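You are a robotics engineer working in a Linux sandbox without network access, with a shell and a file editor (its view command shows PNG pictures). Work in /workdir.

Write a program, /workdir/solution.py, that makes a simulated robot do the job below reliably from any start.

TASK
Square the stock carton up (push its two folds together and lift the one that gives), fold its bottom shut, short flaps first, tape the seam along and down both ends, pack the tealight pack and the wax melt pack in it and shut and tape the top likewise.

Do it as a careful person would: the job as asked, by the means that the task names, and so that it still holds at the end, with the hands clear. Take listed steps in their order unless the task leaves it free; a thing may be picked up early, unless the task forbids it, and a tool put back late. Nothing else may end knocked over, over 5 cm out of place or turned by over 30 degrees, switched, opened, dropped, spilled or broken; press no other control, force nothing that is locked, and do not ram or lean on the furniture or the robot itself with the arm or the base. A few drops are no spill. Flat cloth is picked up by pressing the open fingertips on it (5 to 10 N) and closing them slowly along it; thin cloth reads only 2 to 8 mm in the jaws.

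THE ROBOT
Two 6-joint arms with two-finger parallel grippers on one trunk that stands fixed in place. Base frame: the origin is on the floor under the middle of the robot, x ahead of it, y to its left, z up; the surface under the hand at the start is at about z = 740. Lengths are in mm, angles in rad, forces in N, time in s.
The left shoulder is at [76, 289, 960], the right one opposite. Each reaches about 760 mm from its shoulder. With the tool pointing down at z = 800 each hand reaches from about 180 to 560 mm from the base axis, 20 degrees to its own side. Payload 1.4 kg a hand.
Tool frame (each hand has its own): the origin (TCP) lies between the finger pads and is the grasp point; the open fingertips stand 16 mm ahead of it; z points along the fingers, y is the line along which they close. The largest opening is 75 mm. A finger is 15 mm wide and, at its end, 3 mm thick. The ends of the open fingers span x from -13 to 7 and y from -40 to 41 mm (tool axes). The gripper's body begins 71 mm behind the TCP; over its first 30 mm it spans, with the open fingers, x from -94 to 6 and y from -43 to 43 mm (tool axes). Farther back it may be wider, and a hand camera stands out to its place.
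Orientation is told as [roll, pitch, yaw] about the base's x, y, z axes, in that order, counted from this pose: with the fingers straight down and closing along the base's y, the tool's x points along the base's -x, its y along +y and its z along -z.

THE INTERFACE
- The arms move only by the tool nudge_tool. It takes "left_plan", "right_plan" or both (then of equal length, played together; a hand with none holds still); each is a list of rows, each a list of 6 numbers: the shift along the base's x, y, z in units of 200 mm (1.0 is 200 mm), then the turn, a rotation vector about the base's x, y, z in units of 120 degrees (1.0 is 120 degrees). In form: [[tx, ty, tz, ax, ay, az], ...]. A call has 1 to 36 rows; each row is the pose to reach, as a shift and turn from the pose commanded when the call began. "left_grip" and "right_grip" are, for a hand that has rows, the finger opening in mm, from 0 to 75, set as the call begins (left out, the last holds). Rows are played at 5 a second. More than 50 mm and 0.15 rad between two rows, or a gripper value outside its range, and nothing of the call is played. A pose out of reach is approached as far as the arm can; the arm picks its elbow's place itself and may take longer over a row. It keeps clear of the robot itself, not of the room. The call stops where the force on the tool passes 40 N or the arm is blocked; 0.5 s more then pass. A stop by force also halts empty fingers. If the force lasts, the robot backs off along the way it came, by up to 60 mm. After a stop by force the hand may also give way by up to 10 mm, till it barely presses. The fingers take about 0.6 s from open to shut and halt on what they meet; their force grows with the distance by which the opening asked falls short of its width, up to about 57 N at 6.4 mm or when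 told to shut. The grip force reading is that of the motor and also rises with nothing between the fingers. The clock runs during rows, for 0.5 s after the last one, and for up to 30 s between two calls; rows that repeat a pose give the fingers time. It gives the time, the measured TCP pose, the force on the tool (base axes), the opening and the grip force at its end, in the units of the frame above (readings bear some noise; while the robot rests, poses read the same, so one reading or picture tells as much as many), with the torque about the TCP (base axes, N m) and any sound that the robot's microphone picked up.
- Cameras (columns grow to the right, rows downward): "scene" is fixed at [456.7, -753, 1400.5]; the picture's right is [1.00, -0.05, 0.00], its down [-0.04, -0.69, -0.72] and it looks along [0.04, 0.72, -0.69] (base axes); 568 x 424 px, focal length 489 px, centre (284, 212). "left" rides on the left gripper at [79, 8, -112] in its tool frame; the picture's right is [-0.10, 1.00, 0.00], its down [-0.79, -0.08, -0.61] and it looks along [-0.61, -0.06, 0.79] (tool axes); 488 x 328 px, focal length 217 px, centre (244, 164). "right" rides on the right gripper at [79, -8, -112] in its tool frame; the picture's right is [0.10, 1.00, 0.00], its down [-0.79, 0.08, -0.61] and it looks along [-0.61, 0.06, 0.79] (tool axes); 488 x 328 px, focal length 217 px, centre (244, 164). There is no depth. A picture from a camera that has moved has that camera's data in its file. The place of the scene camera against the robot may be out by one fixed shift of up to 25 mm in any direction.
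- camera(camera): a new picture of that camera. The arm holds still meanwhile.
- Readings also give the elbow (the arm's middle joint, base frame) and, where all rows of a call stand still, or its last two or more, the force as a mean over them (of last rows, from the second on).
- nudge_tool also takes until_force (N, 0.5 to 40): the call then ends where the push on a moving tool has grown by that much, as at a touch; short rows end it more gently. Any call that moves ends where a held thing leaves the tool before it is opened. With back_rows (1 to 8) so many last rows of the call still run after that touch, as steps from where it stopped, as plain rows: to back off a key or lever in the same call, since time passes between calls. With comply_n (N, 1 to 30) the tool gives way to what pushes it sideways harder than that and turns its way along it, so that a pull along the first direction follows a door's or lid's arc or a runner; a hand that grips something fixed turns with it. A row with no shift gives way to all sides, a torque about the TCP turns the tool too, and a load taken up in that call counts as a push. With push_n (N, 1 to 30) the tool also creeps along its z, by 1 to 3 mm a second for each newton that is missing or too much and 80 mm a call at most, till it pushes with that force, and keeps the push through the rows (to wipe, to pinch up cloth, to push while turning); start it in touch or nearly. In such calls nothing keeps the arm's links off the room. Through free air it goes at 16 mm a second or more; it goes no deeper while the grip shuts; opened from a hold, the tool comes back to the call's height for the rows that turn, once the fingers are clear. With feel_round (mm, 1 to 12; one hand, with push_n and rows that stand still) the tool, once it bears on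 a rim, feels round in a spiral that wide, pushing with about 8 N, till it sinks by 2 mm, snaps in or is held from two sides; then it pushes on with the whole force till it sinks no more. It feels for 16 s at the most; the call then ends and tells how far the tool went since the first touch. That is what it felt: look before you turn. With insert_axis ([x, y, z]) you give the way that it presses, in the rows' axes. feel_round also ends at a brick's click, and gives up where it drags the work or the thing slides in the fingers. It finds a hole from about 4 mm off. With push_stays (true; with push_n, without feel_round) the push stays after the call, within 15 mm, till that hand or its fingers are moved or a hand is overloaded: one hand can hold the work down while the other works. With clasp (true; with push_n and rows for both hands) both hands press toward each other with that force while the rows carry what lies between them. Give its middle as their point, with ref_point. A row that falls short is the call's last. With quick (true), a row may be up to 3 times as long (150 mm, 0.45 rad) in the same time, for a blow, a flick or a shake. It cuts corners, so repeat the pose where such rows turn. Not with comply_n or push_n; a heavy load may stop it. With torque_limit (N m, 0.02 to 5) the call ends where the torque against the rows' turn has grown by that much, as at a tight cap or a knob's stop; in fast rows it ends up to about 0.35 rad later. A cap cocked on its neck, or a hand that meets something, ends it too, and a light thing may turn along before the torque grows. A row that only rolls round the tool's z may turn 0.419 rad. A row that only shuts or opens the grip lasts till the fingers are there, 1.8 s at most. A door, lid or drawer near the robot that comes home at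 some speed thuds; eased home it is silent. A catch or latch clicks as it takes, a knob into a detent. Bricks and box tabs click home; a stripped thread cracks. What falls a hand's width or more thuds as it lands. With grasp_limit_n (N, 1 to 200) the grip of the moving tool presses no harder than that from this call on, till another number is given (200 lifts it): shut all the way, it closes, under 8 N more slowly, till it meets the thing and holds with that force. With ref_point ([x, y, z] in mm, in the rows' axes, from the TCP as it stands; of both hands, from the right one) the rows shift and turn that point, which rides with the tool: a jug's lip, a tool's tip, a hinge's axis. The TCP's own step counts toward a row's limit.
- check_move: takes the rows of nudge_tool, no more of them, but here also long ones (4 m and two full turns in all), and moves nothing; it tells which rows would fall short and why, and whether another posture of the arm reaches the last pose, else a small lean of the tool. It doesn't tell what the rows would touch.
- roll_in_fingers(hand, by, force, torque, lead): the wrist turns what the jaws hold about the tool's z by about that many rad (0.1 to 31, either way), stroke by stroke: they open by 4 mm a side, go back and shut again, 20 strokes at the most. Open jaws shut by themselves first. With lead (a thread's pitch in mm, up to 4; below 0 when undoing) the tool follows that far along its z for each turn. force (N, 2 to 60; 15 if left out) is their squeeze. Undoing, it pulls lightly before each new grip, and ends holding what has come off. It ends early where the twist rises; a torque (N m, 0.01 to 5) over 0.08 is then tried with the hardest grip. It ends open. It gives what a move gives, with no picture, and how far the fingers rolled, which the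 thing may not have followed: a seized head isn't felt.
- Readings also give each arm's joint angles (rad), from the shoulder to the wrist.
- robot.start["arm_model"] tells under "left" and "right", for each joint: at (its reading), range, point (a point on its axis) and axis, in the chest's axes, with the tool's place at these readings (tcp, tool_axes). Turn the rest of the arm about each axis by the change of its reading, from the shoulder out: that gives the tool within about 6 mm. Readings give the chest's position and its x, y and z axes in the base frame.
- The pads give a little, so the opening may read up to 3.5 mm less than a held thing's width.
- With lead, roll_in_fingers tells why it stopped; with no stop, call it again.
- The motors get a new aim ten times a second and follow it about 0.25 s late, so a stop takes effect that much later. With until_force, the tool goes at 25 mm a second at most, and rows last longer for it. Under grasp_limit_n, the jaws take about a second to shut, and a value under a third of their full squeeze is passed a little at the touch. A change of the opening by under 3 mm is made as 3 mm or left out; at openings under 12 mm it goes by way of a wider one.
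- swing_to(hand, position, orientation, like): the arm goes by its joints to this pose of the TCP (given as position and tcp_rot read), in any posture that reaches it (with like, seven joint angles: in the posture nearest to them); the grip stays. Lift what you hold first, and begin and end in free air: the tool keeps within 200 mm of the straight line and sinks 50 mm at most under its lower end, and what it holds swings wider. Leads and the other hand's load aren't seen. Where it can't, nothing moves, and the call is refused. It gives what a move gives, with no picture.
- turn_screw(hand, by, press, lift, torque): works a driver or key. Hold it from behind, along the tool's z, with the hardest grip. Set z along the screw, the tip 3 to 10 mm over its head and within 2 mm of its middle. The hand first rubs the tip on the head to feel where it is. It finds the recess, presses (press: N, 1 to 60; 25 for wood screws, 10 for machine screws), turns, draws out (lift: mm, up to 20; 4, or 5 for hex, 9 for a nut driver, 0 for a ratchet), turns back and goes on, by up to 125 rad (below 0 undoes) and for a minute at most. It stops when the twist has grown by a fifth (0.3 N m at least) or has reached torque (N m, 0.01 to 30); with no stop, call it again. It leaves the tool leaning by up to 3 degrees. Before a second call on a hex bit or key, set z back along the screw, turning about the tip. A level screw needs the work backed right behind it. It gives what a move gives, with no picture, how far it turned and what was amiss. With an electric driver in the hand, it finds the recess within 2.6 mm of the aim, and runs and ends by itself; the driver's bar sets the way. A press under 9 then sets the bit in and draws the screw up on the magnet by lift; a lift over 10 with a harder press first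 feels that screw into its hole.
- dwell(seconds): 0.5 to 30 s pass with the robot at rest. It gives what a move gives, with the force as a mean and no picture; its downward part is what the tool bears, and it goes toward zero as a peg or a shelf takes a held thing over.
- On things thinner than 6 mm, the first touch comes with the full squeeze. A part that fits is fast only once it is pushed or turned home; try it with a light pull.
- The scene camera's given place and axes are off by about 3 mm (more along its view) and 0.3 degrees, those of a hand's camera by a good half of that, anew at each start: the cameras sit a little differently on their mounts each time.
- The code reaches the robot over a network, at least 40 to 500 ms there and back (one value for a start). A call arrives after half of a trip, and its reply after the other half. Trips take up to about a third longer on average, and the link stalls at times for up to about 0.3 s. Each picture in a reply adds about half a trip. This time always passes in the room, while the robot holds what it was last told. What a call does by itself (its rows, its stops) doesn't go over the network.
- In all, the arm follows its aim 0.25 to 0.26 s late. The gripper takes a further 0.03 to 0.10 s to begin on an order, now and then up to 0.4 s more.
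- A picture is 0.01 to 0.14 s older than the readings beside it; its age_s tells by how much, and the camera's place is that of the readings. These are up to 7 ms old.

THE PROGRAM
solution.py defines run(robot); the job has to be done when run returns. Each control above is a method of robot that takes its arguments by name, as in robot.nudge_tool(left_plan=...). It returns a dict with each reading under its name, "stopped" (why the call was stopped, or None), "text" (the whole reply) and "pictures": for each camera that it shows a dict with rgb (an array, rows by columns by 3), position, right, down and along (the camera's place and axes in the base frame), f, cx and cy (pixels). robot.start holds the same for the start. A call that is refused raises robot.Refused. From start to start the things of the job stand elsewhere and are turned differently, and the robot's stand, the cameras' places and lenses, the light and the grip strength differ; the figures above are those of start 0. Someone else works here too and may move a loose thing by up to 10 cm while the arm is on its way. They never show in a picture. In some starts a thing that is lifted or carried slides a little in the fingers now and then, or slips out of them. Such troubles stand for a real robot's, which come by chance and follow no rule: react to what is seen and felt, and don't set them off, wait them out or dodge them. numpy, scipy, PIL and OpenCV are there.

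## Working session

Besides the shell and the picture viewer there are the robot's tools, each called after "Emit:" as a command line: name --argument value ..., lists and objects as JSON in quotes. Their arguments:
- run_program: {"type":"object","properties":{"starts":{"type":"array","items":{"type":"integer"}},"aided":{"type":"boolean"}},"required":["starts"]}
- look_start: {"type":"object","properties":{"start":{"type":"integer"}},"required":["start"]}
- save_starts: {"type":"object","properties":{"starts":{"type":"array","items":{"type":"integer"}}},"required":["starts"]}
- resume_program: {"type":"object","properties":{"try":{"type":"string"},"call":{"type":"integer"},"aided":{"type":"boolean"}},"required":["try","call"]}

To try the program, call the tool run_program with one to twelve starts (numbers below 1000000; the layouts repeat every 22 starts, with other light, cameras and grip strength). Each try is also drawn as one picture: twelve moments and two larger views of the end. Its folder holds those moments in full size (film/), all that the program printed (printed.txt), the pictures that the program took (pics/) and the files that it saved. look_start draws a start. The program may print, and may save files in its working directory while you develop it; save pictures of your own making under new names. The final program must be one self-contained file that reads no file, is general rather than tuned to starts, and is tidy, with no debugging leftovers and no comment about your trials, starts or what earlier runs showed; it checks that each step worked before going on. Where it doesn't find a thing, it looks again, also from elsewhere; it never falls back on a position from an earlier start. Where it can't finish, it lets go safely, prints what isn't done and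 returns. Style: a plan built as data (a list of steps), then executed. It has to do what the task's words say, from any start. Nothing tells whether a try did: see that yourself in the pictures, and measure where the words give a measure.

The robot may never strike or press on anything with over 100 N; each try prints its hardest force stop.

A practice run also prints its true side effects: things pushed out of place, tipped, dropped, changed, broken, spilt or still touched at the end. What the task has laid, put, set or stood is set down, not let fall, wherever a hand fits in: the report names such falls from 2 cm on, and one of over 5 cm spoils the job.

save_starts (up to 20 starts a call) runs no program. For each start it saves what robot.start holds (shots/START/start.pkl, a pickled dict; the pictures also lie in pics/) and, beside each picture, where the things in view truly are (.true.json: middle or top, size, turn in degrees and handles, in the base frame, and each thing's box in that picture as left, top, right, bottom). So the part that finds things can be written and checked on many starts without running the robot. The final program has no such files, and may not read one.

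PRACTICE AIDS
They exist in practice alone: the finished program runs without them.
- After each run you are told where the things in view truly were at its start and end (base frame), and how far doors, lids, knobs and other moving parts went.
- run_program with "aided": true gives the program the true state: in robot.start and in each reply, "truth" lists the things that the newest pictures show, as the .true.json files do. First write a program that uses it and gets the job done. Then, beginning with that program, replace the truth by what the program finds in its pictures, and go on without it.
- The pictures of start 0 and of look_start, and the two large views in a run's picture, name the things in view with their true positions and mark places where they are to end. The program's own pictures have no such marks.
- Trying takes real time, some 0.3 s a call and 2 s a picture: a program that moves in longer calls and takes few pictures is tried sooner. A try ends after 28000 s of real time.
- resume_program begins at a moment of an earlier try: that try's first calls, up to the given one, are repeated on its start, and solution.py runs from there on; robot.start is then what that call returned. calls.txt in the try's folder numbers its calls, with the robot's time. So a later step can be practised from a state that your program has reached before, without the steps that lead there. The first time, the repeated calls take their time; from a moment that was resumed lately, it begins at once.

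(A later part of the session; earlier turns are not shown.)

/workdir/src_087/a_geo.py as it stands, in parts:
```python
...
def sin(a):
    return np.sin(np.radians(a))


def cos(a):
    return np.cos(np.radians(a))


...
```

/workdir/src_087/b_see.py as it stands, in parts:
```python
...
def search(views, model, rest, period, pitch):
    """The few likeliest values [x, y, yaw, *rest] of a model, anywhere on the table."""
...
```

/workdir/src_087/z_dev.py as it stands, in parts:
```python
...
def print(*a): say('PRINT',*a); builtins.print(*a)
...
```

```bash
cd /workdir && cat > t18.py <<'E'
import glob,re,sys,numpy as np
for d in sorted(sum([glob.glob(f'runs/{r}_start*') for r in sys.argv[1:]],[])):
    S=[];cur=None
    for l in open(d+'/out.txt'):
        if '. draw_tape' in l:
            m=re.search(r'box\((-?\d+),(-?\d+)\)(-?\d+)',l)
            if not m: continue
            if cur is None: cur=[];S.append(cur)
            cur.append([int(x) for x in m.groups()])
        elif '. hold_down' in l: cur=None
    o=''
    for c in S:
        c=np.array(c,float); a=np.radians(c[0,2]); al=np.array([-np.sin(a),np.cos(a)]); s=(c[:,:2]-c[0,:2])@al
        o+=' | start %3d %3d top %3d end %3d yaw %+d'%(s[2],s[5],s[min(len(s)-1,19)]-s[5],s[-1]-s[min(len(s)-1,19)],c[-1,2]-c[0,2])
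    print(d[14:],o)
E
python3 t18.py 084 087; grep -n "reach" -B3 -A3 runs/087_start251/out.txt | cut -c1-200 | tail -22
```

```text
220  | start   0   0 top   0 end   0 yaw +0 | start   0   0 top   0 end   0 yaw +0
221  | start   0   0 top   0 end   0 yaw +0 | start   0   0 top   0 end   0 yaw +1
222  | start   0   0 top   0 end   0 yaw +0 | start   0   0 top   0 end   0 yaw +0
223  | start   0   0 top   0 end   0 yaw +1 | start   0   0 top   0 end   0 yaw +0
224  | start   0   0 top   0 end   0 yaw +0 | start   0   0 top   0 end   0 yaw +0
225  | start   0   0 top   0 end   0 yaw +0 | start   0   0 top   0 end   0 yaw +0
226  | start   0   0 top   0 end   0 yaw +0 | start   0   0 top   0 end   0 yaw +0
227  | start   0   0 top   0 end   0 yaw +0 | start   0   0 top   0 end   0 yaw +0
228  | start   0   0 top   0 end   0 yaw +0 | start   0   0 top   0 end   0 yaw +0
229  | start   0   0 top  -1 end   0 yaw +0 | start   0   0 top   0 end   0 yaw +0
230  | start   0   0 top   0 end   0 yaw +0 | start   0   0 top   0 end   0 yaw +1
231  | start   0   0 top   0 end   0 yaw +0 | start   0   0 top   0 end   0 yaw +0
236  | start   0   0 top   0 end   0 yaw +0 | start   0   0 top   0 end   0 yaw +0
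244  | start   0   0 top   0 end   0 yaw +0 | start   0   0 top   0 end   0 yaw +0
245  | start   0   0 top   0 end   0 yaw +1 | start   0   0 top   0 end   0 yaw +0
246  | start   0   0 top   0 end   0 yaw +0 | start   0   0 top   0 end   0 yaw +0
247  | start   0   0 top   0 end   0 yaw +0 | start   0   0 top   0 end   0 yaw +0
248  | start   0   0 top   0 end   0 yaw +1 | start   0   0 top   0 end   0 yaw +1
249  | start   0   0 top   0 end   0 yaw +0 | start   0   0 top   0 end  62 yaw +0
250  | start   0   0 top   0 end   0 yaw +0 | start   0   0 top   0 end   0 yaw +0
251  | start   0   0 top   0 end   0 yaw +0 | start   0   0 top   0 end  55 yaw -1
252  | start  28  57 top   0 end   0 yaw +3 | start   0   0 top   0 end   0 yaw +0 | start   0   0 top   0 end   0 yaw +0
253  | start   0   0 top   0 end   0 yaw +0 | start   0   0 top   0 end   0 yaw +0
254  | start   0   0 top   0 end   0 yaw +0 | start   0   0 top   0 end   0 yaw +1
```

```bash
cd /workdir && grep "draw_tape\|carry_back" runs/087_start249/out.txt | tail -10 | cut -c1-230; echo; grep "draw_tape\|carry_back" runs/087_start251/out.txt | tail -7 | cut -c1-230; echo;  grep -n "reach" -B4 -A3 runs/087_start251/out.txt | cut -c1-200 | tail -22; sed -n 141,148p runs/087_start252/out.txt | cut -c1-200;  grep "hold_down:1499\|draw_tape:1543" runs/087_start252/out.txt | cut -c1-220
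```

```text
  . draw_tape:1561 c374 t863 |R(269,117,1000) e(11,1,36) F(2,-2,7) w21.8/59 read(123,-12,5)52 true(96,7,9)56 tilt86 box(482,-19)61 a89 96/90/90/90 heard: rip
  . draw_tape:1562 c375 t867 |R(228,147,976) e(-2,-1,-32) F(1,0,-0) w21.8/59 read(167,4,-15)54 true(143,16,-15)57 tilt88 box(482,-19)61 a89 96/90/90/90 
  . draw_tape:1563 c376 t870 |R(242,135,967) e(-27,18,-27) F(-4,2,-1) w21.8/59 |L(483,63,850) e(51,-30,104) F(2,1,23) w0.0/41 read(143,-8,-18)57 true(127,11,-19)59 tilt87 box(482,-19)61 a89 96/90/90/90 heard: rip
  . draw_tape:1571 c377 t871 |R(242,135,953) e(-28,18,-23) F(-4,2,0) w21.8/59 read(144,-6,-32)57 true(128,12,-33)59 tilt88 box(482,-19)61 a89 96/90/90/90 heard: rip
  . draw_tape:1571 c378 t872 |R(242,135,935) e(-27,19,-22) F(-5,2,-0) w21.8/59 read(144,-6,-50)57 true(127,12,-50)59 tilt88 box(482,-19)61 a89 96/90/90/90 heard: rip
  . draw_tape:1574 c379 t874 |R(261,124,953) e(-17,8,-32) F(-2,4,-4) w21.8/59 read(145,-5,-53)48 true(127,12,-57)50 tilt88 box(482,-19)61 a89 96/90/90/90 heard: snap, rip
  . draw_tape:1577 c380 t878 |R(311,95,1095) e(-2,0,-44) F(-0,1,-8) w21.8/60 |L(486,62,852) e(38,-28,104) F(-2,3,22) w0.0/40 read(202,2,47)12 true(186,11,36)13 tilt89 box(482,-19)61 a89 96/90/90/90 heard: snap
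  . draw_tape:1579 c381 t883 |L(472,133,938) e(2,1,1) F(2,-1,-1) w0.0/40 read(203,1,47)11 true(123,-57,36)13 tilt89 box(461,72)61 a89 95/90/90/90 heard: thud
  . carry_back:1605 c382 t884 |R(312,95,1118) e(-1,0,-44) F(0,-1,-8) w21.8/59 read(205,2,70)10 true(127,-56,58)12 tilt89 
  . carry_back:1606 c383 t890 |R(678,-132,1107) e(3,-2,-42) F(-16,-0,-9) w21.8/59 read(-168,-3,66)-6 true(-241,-75,60)-6 tilt89 

  . draw_tape:1571 c376 t798 |R(259,137,951) e(-24,18,-24) F(-3,2,1) w21.8/56 read(131,-7,-33)57 true(126,4,-36)58 tilt88 box(486,-30)57 a88 94/90/90/90 heard: rip
  . draw_tape:1571 c377 t799 |R(259,136,934) e(-24,17,-21) F(-4,3,-1) w21.8/56 read(131,-7,-50)57 true(127,3,-54)57 tilt89 box(486,-30)57 a88 94/90/90/90 heard: rip
  . draw_tape:1574 c378 t800 |R(278,124,952) e(-14,6,-32) F(-2,5,-10) w21.8/56 read(131,-6,-54)48 true(127,3,-60)48 tilt88 box(486,-30)57 a88 94/90/90/90 heard: snap, rip
  . draw_tape:1577 c379 t805 |R(327,94,1095) e(-0,-0,-44) F(2,3,-6) w21.8/56 |L(490,60,847) e(37,-29,101) F(-1,1,21) w0.0/43 read(191,4,47)11 true(190,6,38)11 tilt89 box(486,-30)57 a88 94/90/90/90 heard: snap
  . draw_tape:1579 c380 t809 |L(477,130,938) e(2,-0,2) F(0,-1,-1) w0.0/43 read(190,4,47)11 true(132,-58,37)12 tilt89 box(474,54)56 a88 93/90/90/90 
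  . carry_back:1605 c381 t810 |R(328,94,1120) e(-0,-0,-43) F(0,-0,-7) w21.8/56 read(192,3,72)11 true(134,-58,63)11 tilt89 
  . carry_back:1606 c382 t816 |R(674,-136,1107) e(3,2,-42) F(-13,0,-8) w21.8/56 read(-166,-0,66)-6 true(-219,-62,60)-7 tilt89 

 carton #46 see_ q0.95 (479,-71,871) yaw 57 skew 3 (86,90,54,52) TRUE (475,-77,871) yaw 57 up (-0,0,-100) a 88 top -0/1/0/0 bot 99/97/48/50
== 8 tape the bottom call 159 t344 real 365 cpu 18
  . hold_down:1495 c160 t347 |L(411,-26,1038) e(1,1,1) F(6,-5,3) w74.9/0 box(475,-77)57 a88 99/97/48/50 
 conf #47 q0.91 (1,1,0,-0,-0,-1,-5,-2) TRUE (475,-77,871) yaw 57 up (-0,0,-100) a 88 top -0/1/0/0 bot 99/97/48/50
  . hold_down:1497 c162 t350 |L(414,-31,964) e(13,-12,23) F(2,-1,6) w74.9/0 box(475,-77)57 a88 99/97/63/65 
  . hold_down:1499 c163 t356 |L(405,-24,929) e(77,-73,99) F(-1,-0,22) w44.8/0 box(475,-77)57 a88 99/97/90/90 
  . take_gun:1106 c164 t363 |R(393,-553,860) e(-5,-0,-2) F(1,-1,-0) w60.0/0 
 gun #48 q0.99 (418,-503,49) TRUE (414,-500,769) 50.0 tilt 0
  . hold_down:1499 c163 t356 |L(405,-24,929) e(77,-73,99) F(-1,-0,22) w44.8/0 box(475,-77)57 a88 99/97/90/90 
  . draw_tape:1543 c175 t387 |R(633,-155,1053) e(28,-24,-7) F(2,-3,-4) w21.7/54 |L(422,-35,936) e(70,-66,98) F(-2,2,17) w44.8/0 read(-97,0,-56)-13 true(-126,2,-57)-13 tilt90 box(452,-61)58 a88 99/97/90/90 
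  . hold_down:1499 c207 t462 |L(401,-24,929) e(74,-73,100) F(-1,1,24) w44.5/0 box(472,-80)55 a88 99/97/90/90 
  . draw_tape:1543 c219 t494 |R(636,-174,1060) e(35,-37,-1) F(2,-4,-5) w22.0/54 |L(404,-25,932) e(54,-55,95) F(-7,5,22) w44.8/0 read(-123,5,-53)-10 true(-125,1,-55)-9 tilt92 box(472,-80)55 a88 99/97/90/90 
  . hold_down:1499 c402 t913 |L(400,32,851) e(83,-67,84) F(-4,2,25) w44.5/0 box(478,-26)57 a88 93/90/90/90 
  . draw_tape:1543 c414 t945 |R(646,-112,985) e(35,-34,1) F(11,-4,-4) w22.0/54 |L(404,30,854) e(59,-49,77) F(-11,6,26) w44.5/0 read(-120,4,-52)-10 true(-125,3,-52)-9 tilt91 box(478,-27)57 a88 93/90/90/90 heard: rip, snap
```

Emit:
run_program --starts '[255,256,257,258,259,260,261,262,263,264,265,266]' --aided true

```text
start 255: the program ran to its end; ended at 905 s after 425 calls; force stops 0; side effects: none; picture: runs/088_start255/film.png
truly, at the start (base frame, mm): stock carton middle [519.0, -152.0, 742.0], turned -123.0 degrees; tealight pack middle [496.0, 52.0, 760.0], turned -30.0 degrees; stock carton inside top [482.0, -128.0, 823.0], turned -123.0 degrees; wax melt pack middle [493.0, 261.0, 758.0], turned -14.0 degrees; stock carton back bottom flap middle [356.0, -238.0, 751.0], turned to 0.0 degrees (shut 90.0, open 0.0); stock carton front bottom flap middle [442.0, -103.0, 742.0], turned to 0.0 degrees (shut 90.0, open 0.0); stock carton back wall middle [433.0, -287.0, 751.0], turned to 178.0 degrees (shut 90.0, open 0.0); stock carton left bottom flap middle [462.0, -80.0, 748.0], turned to 0.0 degrees (shut 90.0, open 0.0); stock carton left wall middle [536.0, -127.0, 748.0], turned to 2.0 degrees (shut 90.0, open 0.0); stock carton back top flap middle [510.0, -336.0, 751.0], turned to 0.0 degrees (shut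 90.0, open 0.0); stock carton front top flap middle [596.0, -201.0, 742.0], turned to 0.0 degrees (shut 90.0, open 0.0); stock carton left top flap middle [609.0, -174.0, 748.0], turned to 0.0 degrees (shut 90.0, open 0.0); blue tape gun middle [502.0, -541.0, 769.0], turned 10.0 degrees
truly, at the end (base frame, mm): stock carton middle [551.0, -30.0, 792.0], turned -87.0 degrees; stock carton right top flap middle [472.0, -109.0, 837.0], turned to 93.4 degrees (shut 90.0, open 0.0); stock carton right wall middle [475.0, -149.0, 792.0], turned to 87.6 degrees (shut 90.0, open 0.0); stock carton back top flap middle [428.0, -43.0, 843.0], turned to 90.2 degrees (shut 90.0, open 0.0); stock carton left wall middle [463.0, 74.0, 792.0], turned to 87.6 degrees (shut 90.0, open 0.0); stock carton back wall middle [388.0, -45.0, 792.0], turned to 92.4 degrees (shut 90.0, open 0.0); stock carton left top flap middle [467.0, 34.0, 839.0], turned to 90.0 degrees (shut 90.0, open 0.0); stock carton front top flap middle [510.0, -32.0, 843.0], turned to 90.3 degrees (shut 90.0, open 0.0); blue tape gun middle [490.0, -540.0, 769.0], turned 10.0 degrees
truly, parts that move: stock carton back bottom flap turns from 90 (shut) to 0 (open) degrees: 0 at the start, 0 to 90.8 on the way, 90 at the end; stock carton front bottom flap turns from 90 (shut) to 0 (open) degrees: 0 at the start, -1.5 to 90.5 on the way, 90 at the end; stock carton back wall turns from 90 (shut) to 0 (open) degrees: 178 at the start, 45 to 178 on the way, 92.4 at the end; stock carton left bottom flap turns from 90 (shut) to 0 (open) degrees: 0 at the start, -4.3 to 159.5 on the way, 89.7 at the end; stock carton left wall turns from 90 (shut) to 0 (open) degrees: 2 at the start, 2 to 135 on the way,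 87.6 at the end; stock carton back top flap turns from 90 (shut) to 0 (open) degrees: 0 at the start, -1.7 to 90.3 on the way, 90.2 at the end; stock carton front top flap turns from 90 (shut) to 0 (open) degrees: 0 at the start, -0.1 to 90.3 on the way, 90.3 at the end; stock carton left top flap turns from 90 (shut) to 0 (open) degrees: 0 at the start, -18.2 to 116.9 on the way, 90 at the end

start 256: the program ran to its end; ended at 954 s after 440 calls; force stops 0; side effects: none; picture: runs/088_start256/film.png
truly, at the start (base frame, mm): stock carton middle [525.0, -159.0, 742.0], turned -107.0 degrees; tealight pack middle [582.0, 51.0, 760.0], turned 149.0 degrees; stock carton inside top [483.0, -146.0, 823.0], turned -107.0 degrees; wax melt pack middle [739.0, 185.0, 758.0], turned 57.0 degrees; stock carton back bottom flap middle [391.0, -285.0, 751.0], turned to 0.0 degrees (shut 90.0, open 0.0); stock carton front bottom flap middle [438.0, -132.0, 742.0], turned to 0.0 degrees (shut 90.0, open 0.0); stock carton left bottom flap middle [451.0, -104.0, 748.0], turned to 0.0 degrees (shut 90.0, open 0.0); stock carton back wall middle [478.0, -312.0, 751.0], turned to 178.0 degrees (shut 90.0, open 0.0); stock carton left wall middle [534.0, -130.0, 748.0], turned to 2.0 degrees (shut 90.0, open 0.0); stock carton back top flap middle [565.0, -339.0, 751.0], turned to 0.0 degrees (shut 90.0, open 0.0); stock carton front top flap middle [613.0, -186.0, 742.0], turned to 0.0 degrees (shut 90.0, open 0.0); stock carton left top flap middle [618.0, -156.0, 748.0], turned to 0.0 degrees (shut 90.0, open 0.0)
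truly, at the end (base frame, mm): stock carton middle [564.0, -32.0, 792.0], turned -89.0 degrees; stock carton right top flap middle [482.0, -108.0, 837.0], turned to 93.6 degrees (shut 90.0, open 0.0); stock carton right wall middle [484.0, -148.0, 792.0], turned to 87.6 degrees (shut 90.0, open 0.0); stock carton back top flap middle [442.0, -40.0, 843.0], turned to 90.2 degrees (shut 90.0, open 0.0); stock carton left wall middle [481.0, 76.0, 792.0], turned to 87.6 degrees (shut 90.0, open 0.0); stock carton back wall middle [401.0, -41.0, 792.0], turned to 92.4 degrees (shut 90.0, open 0.0); stock carton left top flap middle [483.0, 35.0, 839.0], turned to 90.0 degrees (shut 90.0, open 0.0); stock carton front top flap middle [524.0, -32.0, 843.0], turned to 90.3 degrees (shut 90.0, open 0.0); blue tape gun middle [553.0, -544.0, 769.0], turned 10.0 degrees
truly, parts that move: stock carton back bottom flap turns from 90 (shut) to 0 (open) degrees: 0 at the start, -0.6 to 90.6 on the way, 90 at the end; stock carton front bottom flap turns from 90 (shut) to 0 (open) degrees: 0 at the start, -1.5 to 90.5 on the way, 90 at the end; stock carton left bottom flap turns from 90 (shut) to 0 (open) degrees: 0 at the start, -2 to 158.7 on the way, 89.7 at the end; stock carton back wall turns from 90 (shut) to 0 (open) degrees: 178 at the start, 45 to 178 on the way, 92.4 at the end; stock carton left wall turns from 90 (shut) to 0 (open) degrees: 2 at the start, 2 to 135 on the way, 87.6 at the end; stock carton back top flap turns from 90 (shut) to 0 (open) degrees: 0 at the start, -1.5 to 90.3 on the way, 90.2 at the end; stock carton front top flap turns from 90 (shut) to 0 (open) degrees: 0 at the start, 0 to 90.3 on the way, 90.3 at the end; stock carton left top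 flap turns from 90 (shut) to 0 (open) degrees: 0 at the start, -18.5 to 113.7 on the way, 90 at the end

start 257: the program ran to its end; ended at 945 s after 418 calls; force stops 0; side effects: none; picture: runs/088_start257/film.png
truly, at the start (base frame, mm): stock carton middle [354.0, -166.0, 742.0], turned -85.0 degrees; tealight pack middle [408.0, 130.0, 760.0], turned -120.0 degrees; stock carton inside top [310.0, -171.0, 823.0], turned -85.0 degrees; wax melt pack middle [608.0, 167.0, 758.0], turned -15.0 degrees; stock carton left wall middle [352.0, -136.0, 748.0], turned to 2.0 degrees (shut 90.0, open 0.0); stock carton front bottom flap middle [263.0, -175.0, 742.0], turned to 0.0 degrees (shut 90.0, open 0.0); stock carton left bottom flap middle [264.0, -145.0, 748.0], turned to 0.0 degrees (shut 90.0, open 0.0); stock carton back wall middle [369.0, -326.0, 751.0], turned to 178.0 degrees (shut 90.0, open 0.0); stock carton back bottom flap middle [278.0, -334.0, 751.0], turned to 0.0 degrees (shut 90.0, open 0.0); stock carton left top flap middle [439.0, -128.0, 748.0], turned to 0.0 degrees (shut 90.0, open 0.0); stock carton front top flap middle [445.0, -158.0, 742.0], turned to 0.0 degrees (shut 90.0, open 0.0); stock carton back top flap middle [460.0, -317.0, 751.0], turned to 0.0 degrees (shut 90.0, open 0.0); blue tape gun middle [452.0, -591.0, 769.0], turned 10.0 degrees
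truly, at the end (base frame, mm): stock carton middle [549.0, -36.0, 792.0], turned -91.0 degrees; stock carton right top flap middle [464.0, -109.0, 835.0], turned to 95.4 degrees (shut 90.0, open 0.0); stock carton right wall middle [465.0, -149.0, 792.0], turned to 87.6 degrees (shut 90.0, open 0.0); stock carton back top flap middle [426.0, -40.0, 843.0], turned to 90.2 degrees (shut 90.0, open 0.0); stock carton left wall middle [469.0, 74.0, 792.0], turned to 87.6 degrees (shut 90.0, open 0.0); stock carton left top flap middle [470.0, 34.0, 839.0], turned to 90.0 degrees (shut 90.0, open 0.0); stock carton back wall middle [385.0, -39.0, 792.0], turned to 92.4 degrees (shut 90.0, open 0.0); stock carton front top flap middle [508.0, -35.0, 843.0], turned to 90.3 degrees (shut 90.0, open 0.0); blue tape gun middle [452.0, -593.0, 769.0], turned 10.0 degrees
truly, parts that move: stock carton left wall turns from 90 (shut) to 0 (open) degrees: 2 at the start, 2 to 135 on the way, 87.6 at the end; stock carton front bottom flap turns from 90 (shut) to 0 (open) degrees: 0 at the start, -1.5 to 90.5 on the way, 90 at the end; stock carton left bottom flap turns from 90 (shut) to 0 (open) degrees: 0 at the start, -0.4 to 160.9 on the way, 89.7 at the end; stock carton back wall turns from 90 (shut) to 0 (open) degrees: 178 at the start, 45 to 178 on the way, 92.4 at the end; stock carton back bottom flap turns from 90 (shut) to 0 (open) degrees: 0 at the start, 0 to 90.6 on the way, 90 at the end; stock carton left top flap turns from 90 (shut) to 0 (open) degrees: 0 at the start, -18.6 to 116 on the way, 90 at the end; stock carton front top flap turns from 90 (shut) to 0 (open) degrees: 0 at the start, -0.3 to 90.3 on the way, 90.3 at the end; stock carton back top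 flap turns from 90 (shut) to 0 (open) degrees: 0 at the start, -1.7 to 90.3 on the way, 90.2 at the end

start 258: the program ran to its end; ended at 833 s after 417 calls; force stops 0; side effects: none; picture: runs/088_start258/film.png
truly, at the start (base frame, mm): stock carton middle [437.0, -45.0, 742.0], turned -77.0 degrees; tealight pack middle [560.0, 274.0, 760.0], turned -148.0 degrees; stock carton inside top [394.0, -54.0, 823.0], turned -77.0 degrees; wax melt pack middle [542.0, 145.0, 758.0], turned 109.0 degrees; stock carton front bottom flap middle [348.0, -65.0, 742.0], turned to 0.0 degrees (shut 90.0, open 0.0); stock carton left bottom flap middle [346.0, -34.0, 748.0], turned to 0.0 degrees (shut 90.0, open 0.0); stock carton back bottom flap middle [384.0, -221.0, 751.0], turned to 0.0 degrees (shut 90.0, open 0.0); stock carton left wall middle [431.0, -15.0, 748.0], turned to 2.0 degrees (shut 90.0, open 0.0); stock carton right bottom flap middle [394.0, -249.0, 745.0], turned to -0.0 degrees (shut 90.0, open 0.0); stock carton back wall middle [473.0, -201.0, 751.0], turned to 178.0 degrees (shut 90.0, open 0.0); stock carton right wall middle [479.0, -230.0, 745.0], turned to 2.0 degrees (shut 90.0, open 0.0); stock carton left top flap middle [516.0, 4.0, 748.0], turned to 0.0 degrees (shut 90.0, open 0.0); stock carton front top flap middle [527.0, -25.0, 742.0], turned to 0.0 degrees (shut 90.0, open 0.0); stock carton back top flap middle [562.0, -181.0, 751.0], turned to 0.0 degrees (shut 90.0, open 0.0); stock carton right top flap middle [565.0, -211.0, 745.0], turned to -0.0 degrees (shut 90.0, open 0.0)
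truly, at the end (base frame, mm): stock carton middle [554.0, -27.0, 792.0], turned -88.0 degrees; stock carton right top flap middle [473.0, -104.0, 838.0], turned to 91.8 degrees (shut 90.0, open 0.0); stock carton right wall middle [475.0, -144.0, 792.0], turned to 87.6 degrees (shut 90.0, open 0.0); stock carton back top flap middle [431.0, -37.0, 843.0], turned to 90.2 degrees (shut 90.0, open 0.0); stock carton left wall middle [469.0, 79.0, 792.0], turned to 87.6 degrees (shut 90.0, open 0.0); stock carton back wall middle [391.0, -38.0, 792.0], turned to 92.4 degrees (shut 90.0, open 0.0); stock carton left top flap middle [472.0, 39.0, 839.0], turned to 90.0 degrees (shut 90.0, open 0.0); blue tape gun middle [501.0, -495.0, 769.0], turned 10.0 degrees; stock carton front top flap middle [513.0, -28.0, 843.0], turned to 90.3 degrees (shut 90.0, open 0.0)
truly, parts that move: stock carton front bottom flap turns from 90 (shut) to 0 (open) degrees: 0 at the start, -1.5 to 90.5 on the way, 90 at the end; stock carton left bottom flap turns from 90 (shut) to 0 (open) degrees: 0 at the start, -2.7 to 159.2 on the way, 89.7 at the end; stock carton back bottom flap turns from 90 (shut) to 0 (open) degrees: 0 at the start, 0 to 90.5 on the way, 90 at the end; stock carton left wall turns from 90 (shut) to 0 (open) degrees: 2 at the start, 2 to 135 on the way, 87.6 at the end; stock carton right bottom flap turns from 90 (shut) to 0 (open) degrees: -0 at the start, -1.8 to 161.8 on the way, 89.7 at the end; stock carton back wall turns from 90 (shut) to 0 (open) degrees: 178 at the start, 45 to 178 on the way, 92.4 at the end; stock carton right wall turns from 90 (shut) to 0 (open) degrees: 2 at the start, 2 to 135 on the way, 87.6 at the end; stock carton left top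 flap turns from 90 (shut) to 0 (open) degrees: 0 at the start, -17.6 to 118.5 on the way, 90 at the end

start 259: the program ran to its end; ended at 821 s after 435 calls; force stops 0; side effects: none; picture: runs/088_start259/film.png
truly, at the start (base frame, mm): stock carton middle [454.0, -121.0, 742.0], turned -117.0 degrees; tealight pack middle [345.0, 75.0, 760.0], turned -157.0 degrees; stock carton inside top [415.0, -101.0, 823.0], turned -117.0 degrees; wax melt pack middle [528.0, 133.0, 758.0], turned 154.0 degrees; stock carton back wall middle [381.0, -264.0, 751.0], turned to 178.0 degrees (shut 90.0, open 0.0); stock carton back bottom flap middle [300.0, -222.0, 751.0], turned to 0.0 degrees (shut 90.0, open 0.0); stock carton back top flap middle [462.0, -305.0, 751.0], turned to 0.0 degrees (shut 90.0, open 0.0); stock carton front bottom flap middle [373.0, -80.0, 742.0], turned to 0.0 degrees (shut 90.0, open 0.0); stock carton left wall middle [468.0, -95.0, 748.0], turned to 2.0 degrees (shut 90.0, open 0.0); stock carton left bottom flap middle [390.0, -55.0, 748.0], turned to 0.0 degrees (shut 90.0, open 0.0); stock carton front top flap middle [535.0, -163.0, 742.0], turned to 0.0 degrees (shut 90.0, open 0.0); stock carton left top flap middle [546.0, -134.0, 748.0], turned to 0.0 degrees (shut 90.0, open 0.0); blue tape gun middle [452.0, -591.0, 769.0], turned 10.0 degrees
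truly, at the end (base frame, mm): stock carton middle [547.0, -37.0, 792.0], turned -91.0 degrees; stock carton right top flap middle [462.0, -109.0, 837.0], turned to 92.4 degrees (shut 90.0, open 0.0); stock carton right wall middle [463.0, -150.0, 792.0], turned to 87.6 degrees (shut 90.0, open 0.0); stock carton back top flap middle [424.0, -40.0, 843.0], turned to 90.3 degrees (shut 90.0, open 0.0); stock carton left wall middle [468.0, 74.0, 792.0], turned to 87.6 degrees (shut 90.0, open 0.0); stock carton left top flap middle [468.0, 33.0, 839.0], turned to 90.0 degrees (shut 90.0, open 0.0); stock carton back wall middle [384.0, -40.0, 792.0], turned to 92.4 degrees (shut 90.0, open 0.0); stock carton front top flap middle [507.0, -36.0, 843.0], turned to 90.3 degrees (shut 90.0, open 0.0); blue tape gun middle [450.0, -592.0, 769.0], turned 10.0 degrees
truly, parts that move: stock carton back wall turns from 90 (shut) to 0 (open) degrees: 178 at the start, 45 to 178 on the way, 92.4 at the end; stock carton back bottom flap turns from 90 (shut) to 0 (open) degrees: 0 at the start, 0 to 90.5 on the way, 90 at the end; stock carton back top flap turns from 90 (shut) to 0 (open) degrees: 0 at the start, -2.1 to 90.4 on the way, 90.3 at the end; stock carton front bottom flap turns from 90 (shut) to 0 (open) degrees: 0 at the start, -1.5 to 90.5 on the way, 90 at the end; stock carton left wall turns from 90 (shut) to 0 (open) degrees: 2 at the start, 2 to 135 on the way, 87.6 at the end; stock carton left bottom flap turns from 90 (shut) to 0 (open) degrees: 0 at the start, -0.3 to 159.3 on the way, 89.7 at the end; stock carton front top flap turns from 90 (shut) to 0 (open) degrees: 0 at the start, -0.1 to 90.3 on the way, 90.3 at the end; stock carton left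 top flap turns from 90 (shut) to 0 (open) degrees: 0 at the start, -17.3 to 120.9 on the way, 90 at the end

start 260: the program ran to its end; ended at 1035 s after 475 calls; force stops 0; side effects: none; picture: runs/088_start260/film.png
truly, at the start (base frame, mm): stock carton middle [408.0, -108.0, 742.0], turned 16.0 degrees; tealight pack middle [451.0, 261.0, 760.0], turned -166.0 degrees; stock carton inside top [421.0, -151.0, 823.0], turned 16.0 degrees; wax melt pack middle [483.0, 146.0, 758.0], turned 62.0 degrees; stock carton left wall middle [379.0, -117.0, 748.0], turned to 2.0 degrees (shut 90.0, open 0.0); stock carton left bottom flap middle [404.0, -200.0, 748.0], turned to 0.0 degrees (shut 90.0, open 0.0); stock carton left top flap middle [354.0, -33.0, 748.0], turned to 0.0 degrees (shut 90.0, open 0.0); stock carton front bottom flap middle [434.0, -196.0, 742.0], turned to 0.0 degrees (shut 90.0, open 0.0); stock carton front top flap middle [382.0, -20.0, 742.0], turned to 0.0 degrees (shut 90.0, open 0.0); stock carton back top flap middle [536.0, 25.0, 751.0], turned to 0.0 degrees (shut 90.0, open 0.0); stock carton back wall middle [561.0, -63.0, 751.0], turned to 178.0 degrees (shut 90.0, open 0.0); stock carton back bottom flap middle [587.0, -151.0, 751.0], turned to 0.0 degrees (shut 90.0, open 0.0); blue tape gun middle [452.0, -491.0, 769.0], turned 10.0 degrees
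truly, at the end (base frame, mm): stock carton middle [556.0, -31.0, 792.0], turned -88.0 degrees; stock carton right top flap middle [476.0, -109.0, 836.0], turned to 94.9 degrees (shut 90.0, open 0.0); stock carton right wall middle [479.0, -149.0, 792.0], turned to 87.6 degrees (shut 90.0, open 0.0); stock carton back top flap middle [433.0, -42.0, 843.0], turned to 90.2 degrees (shut 90.0, open 0.0); blue tape gun middle [451.0, -495.0, 769.0], turned 10.0 degrees; stock carton back wall middle [393.0, -44.0, 792.0], turned to 92.4 degrees (shut 90.0, open 0.0); stock carton left wall middle [469.0, 74.0, 792.0], turned to 87.6 degrees (shut 90.0, open 0.0); stock carton left top flap middle [473.0, 34.0, 839.0], turned to 90.0 degrees (shut 90.0, open 0.0); stock carton front top flap middle [515.0, -32.0, 843.0], turned to 90.3 degrees (shut 90.0, open 0.0)
truly, parts that move: stock carton left wall turns from 90 (shut) to 0 (open) degrees: 2 at the start, 2 to 135 on the way, 87.6 at the end; stock carton left bottom flap turns from 90 (shut) to 0 (open) degrees: 0 at the start, -1.8 to 158.9 on the way, 89.7 at the end; stock carton left top flap turns from 90 (shut) to 0 (open) degrees: 0 at the start, -18 to 116.5 on the way, 90 at the end; stock carton front bottom flap turns from 90 (shut) to 0 (open) degrees: 0 at the start, -1.5 to 90.5 on the way, 90 at the end; stock carton front top flap turns from 90 (shut) to 0 (open) degrees: 0 at the start, 0 to 90.3 on the way, 90.3 at the end; stock carton back top flap turns from 90 (shut) to 0 (open) degrees: 0 at the start, -2.1 to 90.3 on the way, 90.2 at the end; stock carton back wall turns from 90 (shut) to 0 (open) degrees: 178 at the start, 45 to 178 on the way, 92.4 at the end; stock carton back bottom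 flap turns from 90 (shut) to 0 (open) degrees: 0 at the start, -0.8 to 90.5 on the way, 90 at the end
Could not pack the wax melt pack: stopped in row 5 (left hand): the held thing left the tool; the commanded pose is now the measured one

start 261: the program ran to its end; ended at 813 s after 424 calls; force stops 0; side effects: none; picture: runs/088_start261/film.png
truly, at the start (base frame, mm): tealight pack middle [506.0, 135.0, 760.0], turned -25.0 degrees; stock carton inside top [408.0, -249.0, 823.0], turned -69.0 degrees; wax melt pack middle [581.0, 7.0, 758.0], turned -163.0 degrees; stock carton left bottom flap middle [358.0, -236.0, 748.0], turned to 0.0 degrees (shut 90.0, open 0.0); stock carton front bottom flap middle [365.0, -266.0, 742.0], turned to 0.0 degrees (shut 90.0, open 0.0); stock carton left wall middle [439.0, -205.0, 748.0], turned to 2.0 degrees (shut 90.0, open 0.0); stock carton back bottom flap middle [422.0, -415.0, 751.0], turned to 0.0 degrees (shut 90.0, open 0.0); stock carton back wall middle [508.0, -382.0, 751.0], turned to 178.0 degrees (shut 90.0, open 0.0); stock carton left top flap middle [521.0, -173.0, 748.0], turned to 0.0 degrees (shut 90.0, open 0.0); stock carton front top flap middle [535.0, -200.0, 742.0], turned to 0.0 degrees (shut 90.0, open 0.0); stock carton back top flap middle [593.0, -349.0, 751.0], turned to 0.0 degrees (shut 90.0, open 0.0)
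truly, at the end (base frame, mm): stock carton middle [558.0, -36.0, 792.0], turned -90.0 degrees; stock carton right top flap middle [475.0, -111.0, 836.0], turned to 94.0 degrees (shut 90.0, open 0.0); stock carton right wall middle [476.0, -151.0, 792.0], turned to 87.6 degrees (shut 90.0, open 0.0); stock carton back top flap middle [435.0, -43.0, 843.0], turned to 90.2 degrees (shut 90.0, open 0.0); stock carton left wall middle [476.0, 73.0, 792.0], turned to 87.6 degrees (shut 90.0, open 0.0); stock carton left top flap middle [477.0, 32.0, 839.0], turned to 90.0 degrees (shut 90.0, open 0.0); stock carton back wall middle [394.0, -43.0, 792.0], turned to 92.4 degrees (shut 90.0, open 0.0); stock carton front top flap middle [517.0, -36.0, 843.0], turned to 90.3 degrees (shut 90.0, open 0.0); blue tape gun middle [496.0, -640.0, 769.0], turned 11.0 degrees
truly, parts that move: stock carton left bottom flap turns from 90 (shut) to 0 (open) degrees: 0 at the start, -0.7 to 159.9 on the way, 89.7 at the end; stock carton front bottom flap turns from 90 (shut) to 0 (open) degrees: 0 at the start, -1.5 to 90.5 on the way, 90 at the end; stock carton left wall turns from 90 (shut) to 0 (open) degrees: 2 at the start, 2 to 135 on the way, 87.6 at the end; stock carton back bottom flap turns from 90 (shut) to 0 (open) degrees: 0 at the start, 0 to 90.5 on the way, 90 at the end; stock carton back wall turns from 90 (shut) to 0 (open) degrees: 178 at the start, 45 to 178 on the way, 92.4 at the end; stock carton left top flap turns from 90 (shut) to 0 (open) degrees: 0 at the start, -17.5 to 117.7 on the way, 90 at the end; stock carton front top flap turns from 90 (shut) to 0 (open) degrees: 0 at the start, -0.4 to 90.3 on the way, 90.3 at the end; stock carton back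 top flap turns from 90 (shut) to 0 (open) degrees: 0 at the start, -1.5 to 90.3 on the way, 90.2 at the end

start 262: the program ran to its end; ended at 827 s after 418 calls; force stops 0; side effects: none; picture: runs/088_start262/film.png
truly, at the start (base frame, mm): tealight pack middle [459.0, 174.0, 760.0], turned -77.0 degrees; stock carton inside top [467.0, -122.0, 823.0], turned -80.0 degrees; wax melt pack middle [617.0, 169.0, 758.0], turned 140.0 degrees; stock carton left bottom flap middle [420.0, -100.0, 748.0], turned to 0.0 degrees (shut 90.0, open 0.0); stock carton front bottom flap middle [421.0, -130.0, 742.0], turned to 0.0 degrees (shut 90.0, open 0.0); stock carton back bottom flap middle [448.0, -288.0, 751.0], turned to 0.0 degrees (shut 90.0, open 0.0); stock carton left wall middle [506.0, -85.0, 748.0], turned to 2.0 degrees (shut 90.0, open 0.0); stock carton right bottom flap middle [457.0, -317.0, 745.0], turned to -0.0 degrees (shut 90.0, open 0.0); stock carton back wall middle [538.0, -272.0, 751.0], turned to 178.0 degrees (shut 90.0, open 0.0); stock carton right wall middle [544.0, -302.0, 745.0], turned to 2.0 degrees (shut 90.0, open 0.0); stock carton left top flap middle [592.0, -70.0, 748.0], turned to 0.0 degrees (shut 90.0, open 0.0); stock carton front top flap middle [601.0, -99.0, 742.0], turned to 0.0 degrees (shut 90.0, open 0.0); stock carton back top flap middle [628.0, -257.0, 751.0], turned to 0.0 degrees (shut 90.0, open 0.0); stock carton right top flap middle [630.0, -287.0, 745.0], turned to -0.0 degrees (shut 90.0, open 0.0)
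truly, at the end (base frame, mm): stock carton middle [550.0, -29.0, 792.0], turned -88.0 degrees; stock carton right top flap middle [469.0, -106.0, 836.0], turned to 94.1 degrees (shut 90.0, open 0.0); stock carton right wall middle [471.0, -146.0, 792.0], turned to 87.6 degrees (shut 90.0, open 0.0); stock carton back top flap middle [427.0, -39.0, 843.0], turned to 90.2 degrees (shut 90.0, open 0.0); stock carton left wall middle [465.0, 77.0, 792.0], turned to 87.6 degrees (shut 90.0, open 0.0); stock carton back wall middle [386.0, -40.0, 792.0], turned to 92.4 degrees (shut 90.0, open 0.0); stock carton left top flap middle [468.0, 37.0, 839.0], turned to 90.0 degrees (shut 90.0, open 0.0); stock carton front top flap middle [509.0, -30.0, 843.0], turned to 90.3 degrees (shut 90.0, open 0.0)
truly, parts that move: stock carton left bottom flap turns from 90 (shut) to 0 (open) degrees: 0 at the start, -1.5 to 159.6 on the way, 89.7 at the end; stock carton front bottom flap turns from 90 (shut) to 0 (open) degrees: 0 at the start, -1.5 to 90.5 on the way, 90 at the end; stock carton back bottom flap turns from 90 (shut) to 0 (open) degrees: 0 at the start, 0 to 90.5 on the way, 90 at the end; stock carton left wall turns from 90 (shut) to 0 (open) degrees: 2 at the start, 2 to 135 on the way, 87.6 at the end; stock carton right bottom flap turns from 90 (shut) to 0 (open) degrees: -0 at the start, -2 to 159.5 on the way, 89.7 at the end; stock carton back wall turns from 90 (shut) to 0 (open) degrees: 178 at the start, 45 to 178 on the way, 92.4 at the end; stock carton right wall turns from 90 (shut) to 0 (open) degrees: 2 at the start, 2 to 135 on the way, 87.6 at the end; stock carton left top flap turns from 90 (shut) to 0 (open) degrees: 0 at the start, -17.3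 to 118 on the way, 90 at the end

start 263: the program ran to its end; ended at 1019 s after 434 calls; force stops 0; side effects: none; picture: runs/088_start263/film.png
truly, at the start (base frame, mm): stock carton middle [494.0, -215.0, 742.0], turned -78.0 degrees; tealight pack middle [457.0, 21.0, 760.0], turned -123.0 degrees; stock carton inside top [451.0, -225.0, 823.0], turned -78.0 degrees; wax melt pack middle [620.0, 131.0, 758.0], turned -55.0 degrees; stock carton left bottom flap middle [403.0, -204.0, 748.0], turned to 0.0 degrees (shut 90.0, open 0.0); stock carton front bottom flap middle [405.0, -234.0, 742.0], turned to 0.0 degrees (shut 90.0, open 0.0); stock carton back bottom flap middle [438.0, -391.0, 751.0], turned to 0.0 degrees (shut 90.0, open 0.0); stock carton left wall middle [488.0, -186.0, 748.0], turned to 2.0 degrees (shut 90.0, open 0.0); stock carton back wall middle [528.0, -372.0, 751.0], turned to 178.0 degrees (shut 90.0, open 0.0); stock carton left top flap middle [574.0, -168.0, 748.0], turned to 0.0 degrees (shut 90.0, open 0.0); stock carton front top flap middle [584.0, -196.0, 742.0], turned to 0.0 degrees (shut 90.0, open 0.0); stock carton back top flap middle [617.0, -353.0, 751.0], turned to 0.0 degrees (shut 90.0, open 0.0); blue tape gun middle [502.0, -591.0, 769.0], turned 10.0 degrees
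truly, at the end (base frame, mm): stock carton middle [558.0, -41.0, 792.0], turned -93.0 degrees; stock carton right top flap middle [471.0, -112.0, 835.0], turned to 95.3 degrees (shut 90.0, open 0.0); stock carton right wall middle [471.0, -153.0, 792.0], turned to 87.6 degrees (shut 90.0, open 0.0); stock carton back top flap middle [435.0, -42.0, 843.0], turned to 90.3 degrees (shut 90.0, open 0.0); stock carton left wall middle [481.0, 71.0, 792.0], turned to 87.6 degrees (shut 90.0, open 0.0); stock carton left top flap middle [481.0, 30.0, 839.0], turned to 90.0 degrees (shut 90.0, open 0.0); stock carton back wall middle [394.0, -40.0, 792.0], turned to 92.4 degrees (shut 90.0, open 0.0); stock carton front top flap middle [517.0, -40.0, 843.0], turned to 90.3 degrees (shut 90.0, open 0.0); blue tape gun middle [501.0, -597.0, 769.0], turned 9.0 degrees
truly, parts that move: stock carton left bottom flap turns from 90 (shut) to 0 (open) degrees: 0 at the start, -0.8 to 160.4 on the way, 89.7 at the end; stock carton front bottom flap turns from 90 (shut) to 0 (open) degrees: 0 at the start, -1.5 to 90.5 on the way, 90 at the end; stock carton back bottom flap turns from 90 (shut) to 0 (open) degrees: 0 at the start, 0 to 90.5 on the way, 90 at the end; stock carton left wall turns from 90 (shut) to 0 (open) degrees: 2 at the start, 2 to 135 on the way, 87.6 at the end; stock carton back wall turns from 90 (shut) to 0 (open) degrees: 178 at the start, 45 to 178 on the way, 92.4 at the end; stock carton left top flap turns from 90 (shut) to 0 (open) degrees: 0 at the start, -18.1 to 120.8 on the way, 90 at the end; stock carton front top flap turns from 90 (shut) to 0 (open) degrees: 0 at the start, -0.5 to 90.3 on the way, 90.3 at the end; stock carton back top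 flap turns from 90 (shut) to 0 (open) degrees: 0 at the start, -1.5 to 90.4 on the way, 90.3 at the end

start 264: the program ran to its end; ended at 865 s after 444 calls; force stops 0; side effects: none; picture: runs/088_start264/film.png
truly, at the start (base frame, mm): stock carton middle [487.0, -146.0, 742.0], turned -82.0 degrees; tealight pack middle [432.0, 136.0, 760.0], turned -108.0 degrees; stock carton inside top [443.0, -152.0, 823.0], turned -82.0 degrees; wax melt pack middle [639.0, 92.0, 758.0], turned 118.0 degrees; stock carton left bottom flap middle [396.0, -128.0, 748.0], turned to 0.0 degrees (shut 90.0, open 0.0); stock carton front bottom flap middle [396.0, -159.0, 742.0], turned to 0.0 degrees (shut 90.0, open 0.0); stock carton left wall middle [482.0, -116.0, 748.0], turned to 2.0 degrees (shut 90.0, open 0.0); stock carton back bottom flap middle [420.0, -317.0, 751.0], turned to 0.0 degrees (shut 90.0, open 0.0); stock carton right bottom flap middle [428.0, -346.0, 745.0], turned to -0.0 degrees (shut 90.0, open 0.0); stock carton back wall middle [510.0, -304.0, 751.0], turned to 178.0 degrees (shut 90.0, open 0.0); stock carton left top flap middle [569.0, -103.0, 748.0], turned to 0.0 degrees (shut 90.0, open 0.0); stock carton front top flap middle [577.0, -132.0, 742.0], turned to 0.0 degrees (shut 90.0, open 0.0); stock carton back top flap middle [600.0, -290.0, 751.0], turned to 0.0 degrees (shut 90.0, open 0.0); blue tape gun middle [502.0, -491.0, 769.0], turned 10.0 degrees
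truly, at the end (base frame, mm): stock carton middle [552.0, -35.0, 792.0], turned -91.0 degrees; stock carton right top flap middle [467.0, -108.0, 836.0], turned to 95.0 degrees (shut 90.0, open 0.0); stock carton right wall middle [468.0, -149.0, 792.0], turned to 87.6 degrees (shut 90.0, open 0.0); stock carton back top flap middle [429.0, -39.0, 843.0], turned to 90.3 degrees (shut 90.0, open 0.0); stock carton left wall middle [472.0, 75.0, 792.0], turned to 87.6 degrees (shut 90.0, open 0.0); stock carton left top flap middle [473.0, 34.0, 839.0], turned to 90.0 degrees (shut 90.0, open 0.0); stock carton back wall middle [388.0, -38.0, 792.0], turned to 92.4 degrees (shut 90.0, open 0.0); blue tape gun middle [501.0, -496.0, 769.0], turned 9.0 degrees; stock carton front top flap middle [511.0, -34.0, 843.0], turned to 90.3 degrees (shut 90.0, open 0.0)
truly, parts that move: stock carton left bottom flap turns from 90 (shut) to 0 (open) degrees: 0 at the start, -0.8 to 160.8 on the way, 89.7 at the end; stock carton front bottom flap turns from 90 (shut) to 0 (open) degrees: 0 at the start, -1.5 to 90.5 on the way, 90 at the end; stock carton left wall turns from 90 (shut) to 0 (open) degrees: 2 at the start, 2 to 135 on the way, 87.6 at the end; stock carton back bottom flap turns from 90 (shut) to 0 (open) degrees: 0 at the start, 0 to 90.5 on the way, 90 at the end; stock carton right bottom flap turns from 90 (shut) to 0 (open) degrees: -0 at the start, -2.1 to 161.3 on the way, 89.7 at the end; stock carton back wall turns from 90 (shut) to 0 (open) degrees: 178 at the start, 45 to 178 on the way, 92.4 at the end; stock carton left top flap turns from 90 (shut) to 0 (open) degrees: 0 at the start, -18.2 to 119 on the way, 90 at the end; stock carton front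 top flap turns from 90 (shut) to 0 (open) degrees: 0 at the start, -0.3 to 90.3 on the way, 90.3 at the end

start 265: the program ran to its end; ended at 839 s after 445 calls; force stops 0; side effects: none; picture: runs/088_start265/film.png
truly, at the start (base frame, mm): stock carton middle [461.0, -206.0, 742.0], turned -82.0 degrees; tealight pack middle [445.0, 49.0, 760.0], turned 107.0 degrees; stock carton inside top [417.0, -212.0, 823.0], turned -82.0 degrees; wax melt pack middle [568.0, 13.0, 758.0], turned 178.0 degrees; stock carton back bottom flap middle [394.0, -377.0, 751.0], turned to 0.0 degrees (shut 90.0, open 0.0); stock carton front bottom flap middle [371.0, -219.0, 742.0], turned to 0.0 degrees (shut 90.0, open 0.0); stock carton back wall middle [484.0, -364.0, 751.0], turned to 178.0 degrees (shut 90.0, open 0.0); stock carton left bottom flap middle [370.0, -189.0, 748.0], turned to 0.0 degrees (shut 90.0, open 0.0); stock carton left wall middle [457.0, -176.0, 748.0], turned to 2.0 degrees (shut 90.0, open 0.0); stock carton back top flap middle [574.0, -351.0, 751.0], turned to 0.0 degrees (shut 90.0, open 0.0); stock carton front top flap middle [551.0, -193.0, 742.0], turned to 0.0 degrees (shut 90.0, open 0.0); stock carton left top flap middle [543.0, -164.0, 748.0], turned to 0.0 degrees (shut 90.0, open 0.0); blue tape gun middle [502.0, -591.0, 769.0], turned 10.0 degrees
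truly, at the end (base frame, mm): stock carton middle [547.0, -39.0, 792.0], turned -91.0 degrees; stock carton right top flap middle [462.0, -112.0, 836.0], turned to 95.1 degrees (shut 90.0, open 0.0); stock carton right wall middle [463.0, -153.0, 792.0], turned to 87.6 degrees (shut 90.0, open 0.0); stock carton back top flap middle [424.0, -44.0, 843.0], turned to 90.3 degrees (shut 90.0, open 0.0); stock carton left wall middle [466.0, 71.0, 792.0], turned to 87.6 degrees (shut 90.0, open 0.0); stock carton left top flap middle [467.0, 30.0, 839.0], turned to 90.0 degrees (shut 90.0, open 0.0); stock carton back wall middle [383.0, -43.0, 792.0], turned to 92.4 degrees (shut 90.0, open 0.0); stock carton front top flap middle [506.0, -38.0, 843.0], turned to 90.3 degrees (shut 90.0, open 0.0); blue tape gun middle [491.0, -589.0, 769.0], turned 9.0 degrees
truly, parts that move: stock carton back bottom flap turns from 90 (shut) to 0 (open) degrees: 0 at the start, 0 to 90.6 on the way, 90 at the end; stock carton front bottom flap turns from 90 (shut) to 0 (open) degrees: 0 at the start, -1.5 to 90.5 on the way, 90 at the end; stock carton back wall turns from 90 (shut) to 0 (open) degrees: 178 at the start, 45 to 178 on the way, 92.4 at the end; stock carton left bottom flap turns from 90 (shut) to 0 (open) degrees: 0 at the start, -0.5 to 162.3 on the way, 89.7 at the end; stock carton left wall turns from 90 (shut) to 0 (open) degrees: 2 at the start, 2 to 135 on the way, 87.6 at the end; stock carton back top flap turns from 90 (shut) to 0 (open) degrees: 0 at the start, -1.5 to 90.4 on the way, 90.3 at the end; stock carton front top flap turns from 90 (shut) to 0 (open) degrees: 0 at the start, -0.3 to 90.3 on the way, 90.3 at the end; stock carton left top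 flap turns from 90 (shut) to 0 (open) degrees: 0 at the start, -18.5 to 121 on the way, 90 at the end
Could not pack the tealight pack: stopped in row 3 (left hand): the held thing left the tool; the commanded pose is now the measured one

start 266: the program ran to its end; ended at 861 s after 444 calls; force stops 0; side effects: none; picture: runs/088_start266/film.png
truly, at the start (base frame, mm): tealight pack middle [393.0, 104.0, 760.0], turned -40.0 degrees; stock carton inside top [457.0, -148.0, 823.0], turned -59.0 degrees; wax melt pack middle [697.0, 109.0, 758.0], turned -178.0 degrees; stock carton left bottom flap middle [405.0, -145.0, 748.0], turned to 0.0 degrees (shut 90.0, open 0.0); stock carton front bottom flap middle [417.0, -173.0, 742.0], turned to 0.0 degrees (shut 90.0, open 0.0); stock carton left wall middle [479.0, -100.0, 748.0], turned to 2.0 degrees (shut 90.0, open 0.0); stock carton back bottom flap middle [499.0, -310.0, 751.0], turned to 0.0 degrees (shut 90.0, open 0.0); stock carton left top flap middle [554.0, -54.0, 748.0], turned to 0.0 degrees (shut 90.0, open 0.0); stock carton right bottom flap middle [518.0, -333.0, 745.0], turned to -0.0 degrees (shut 90.0, open 0.0); stock carton front top flap middle [573.0, -78.0, 742.0], turned to 0.0 degrees (shut 90.0, open 0.0); stock carton back wall middle [577.0, -262.0, 751.0], turned to 178.0 degrees (shut 90.0, open 0.0); stock carton right wall middle [593.0, -288.0, 745.0], turned to 2.0 degrees (shut 90.0, open 0.0); stock carton back top flap middle [656.0, -215.0, 751.0], turned to 0.0 degrees (shut 90.0, open 0.0)
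truly, at the end (base frame, mm): stock carton middle [548.0, -34.0, 792.0], turned -90.0 degrees; stock carton right top flap middle [465.0, -109.0, 836.0], turned to 94.6 degrees (shut 90.0, open 0.0); stock carton right wall middle [467.0, -150.0, 792.0], turned to 87.6 degrees (shut 90.0, open 0.0); stock carton back top flap middle [425.0, -41.0, 843.0], turned to 90.3 degrees (shut 90.0, open 0.0); stock carton left wall middle [466.0, 74.0, 792.0], turned to 87.6 degrees (shut 90.0, open 0.0); stock carton back wall middle [385.0, -42.0, 792.0], turned to 92.4 degrees (shut 90.0, open 0.0); stock carton left top flap middle [467.0, 33.0, 839.0], turned to 90.0 degrees (shut 90.0, open 0.0); stock carton front top flap middle [507.0, -34.0, 843.0], turned to 90.3 degrees (shut 90.0, open 0.0); blue tape gun middle [487.0, -538.0, 769.0], turned 9.0 degrees
truly, parts that move: stock carton left bottom flap turns from 90 (shut) to 0 (open) degrees: 0 at the start, -0.1 to 161.4 on the way, 89.7 at the end; stock carton front bottom flap turns from 90 (shut) to 0 (open) degrees: 0 at the start, -1.5 to 90.5 on the way, 90 at the end; stock carton left wall turns from 90 (shut) to 0 (open) degrees: 2 at the start, 2 to 135 on the way, 87.6 at the end; stock carton back bottom flap turns from 90 (shut) to 0 (open) degrees: 0 at the start, 0 to 90.6 on the way, 90 at the end; stock carton left top flap turns from 90 (shut) to 0 (open) degrees: 0 at the start, -17.6 to 115.9 on the way, 90 at the end; stock carton right bottom flap turns from 90 (shut) to 0 (open) degrees: -0 at the start, -1.8 to 162.3 on the way, 89.7 at the end; stock carton front top flap turns from 90 (shut) to 0 (open) degrees: 0 at the start, -0.4 to 90.3 on the way, 90.3 at the end; stock carton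 back wall turns from 90 (shut) to 0 (open) degrees: 178 at the start, 45 to 178 on the way, 92.4 at the end
```

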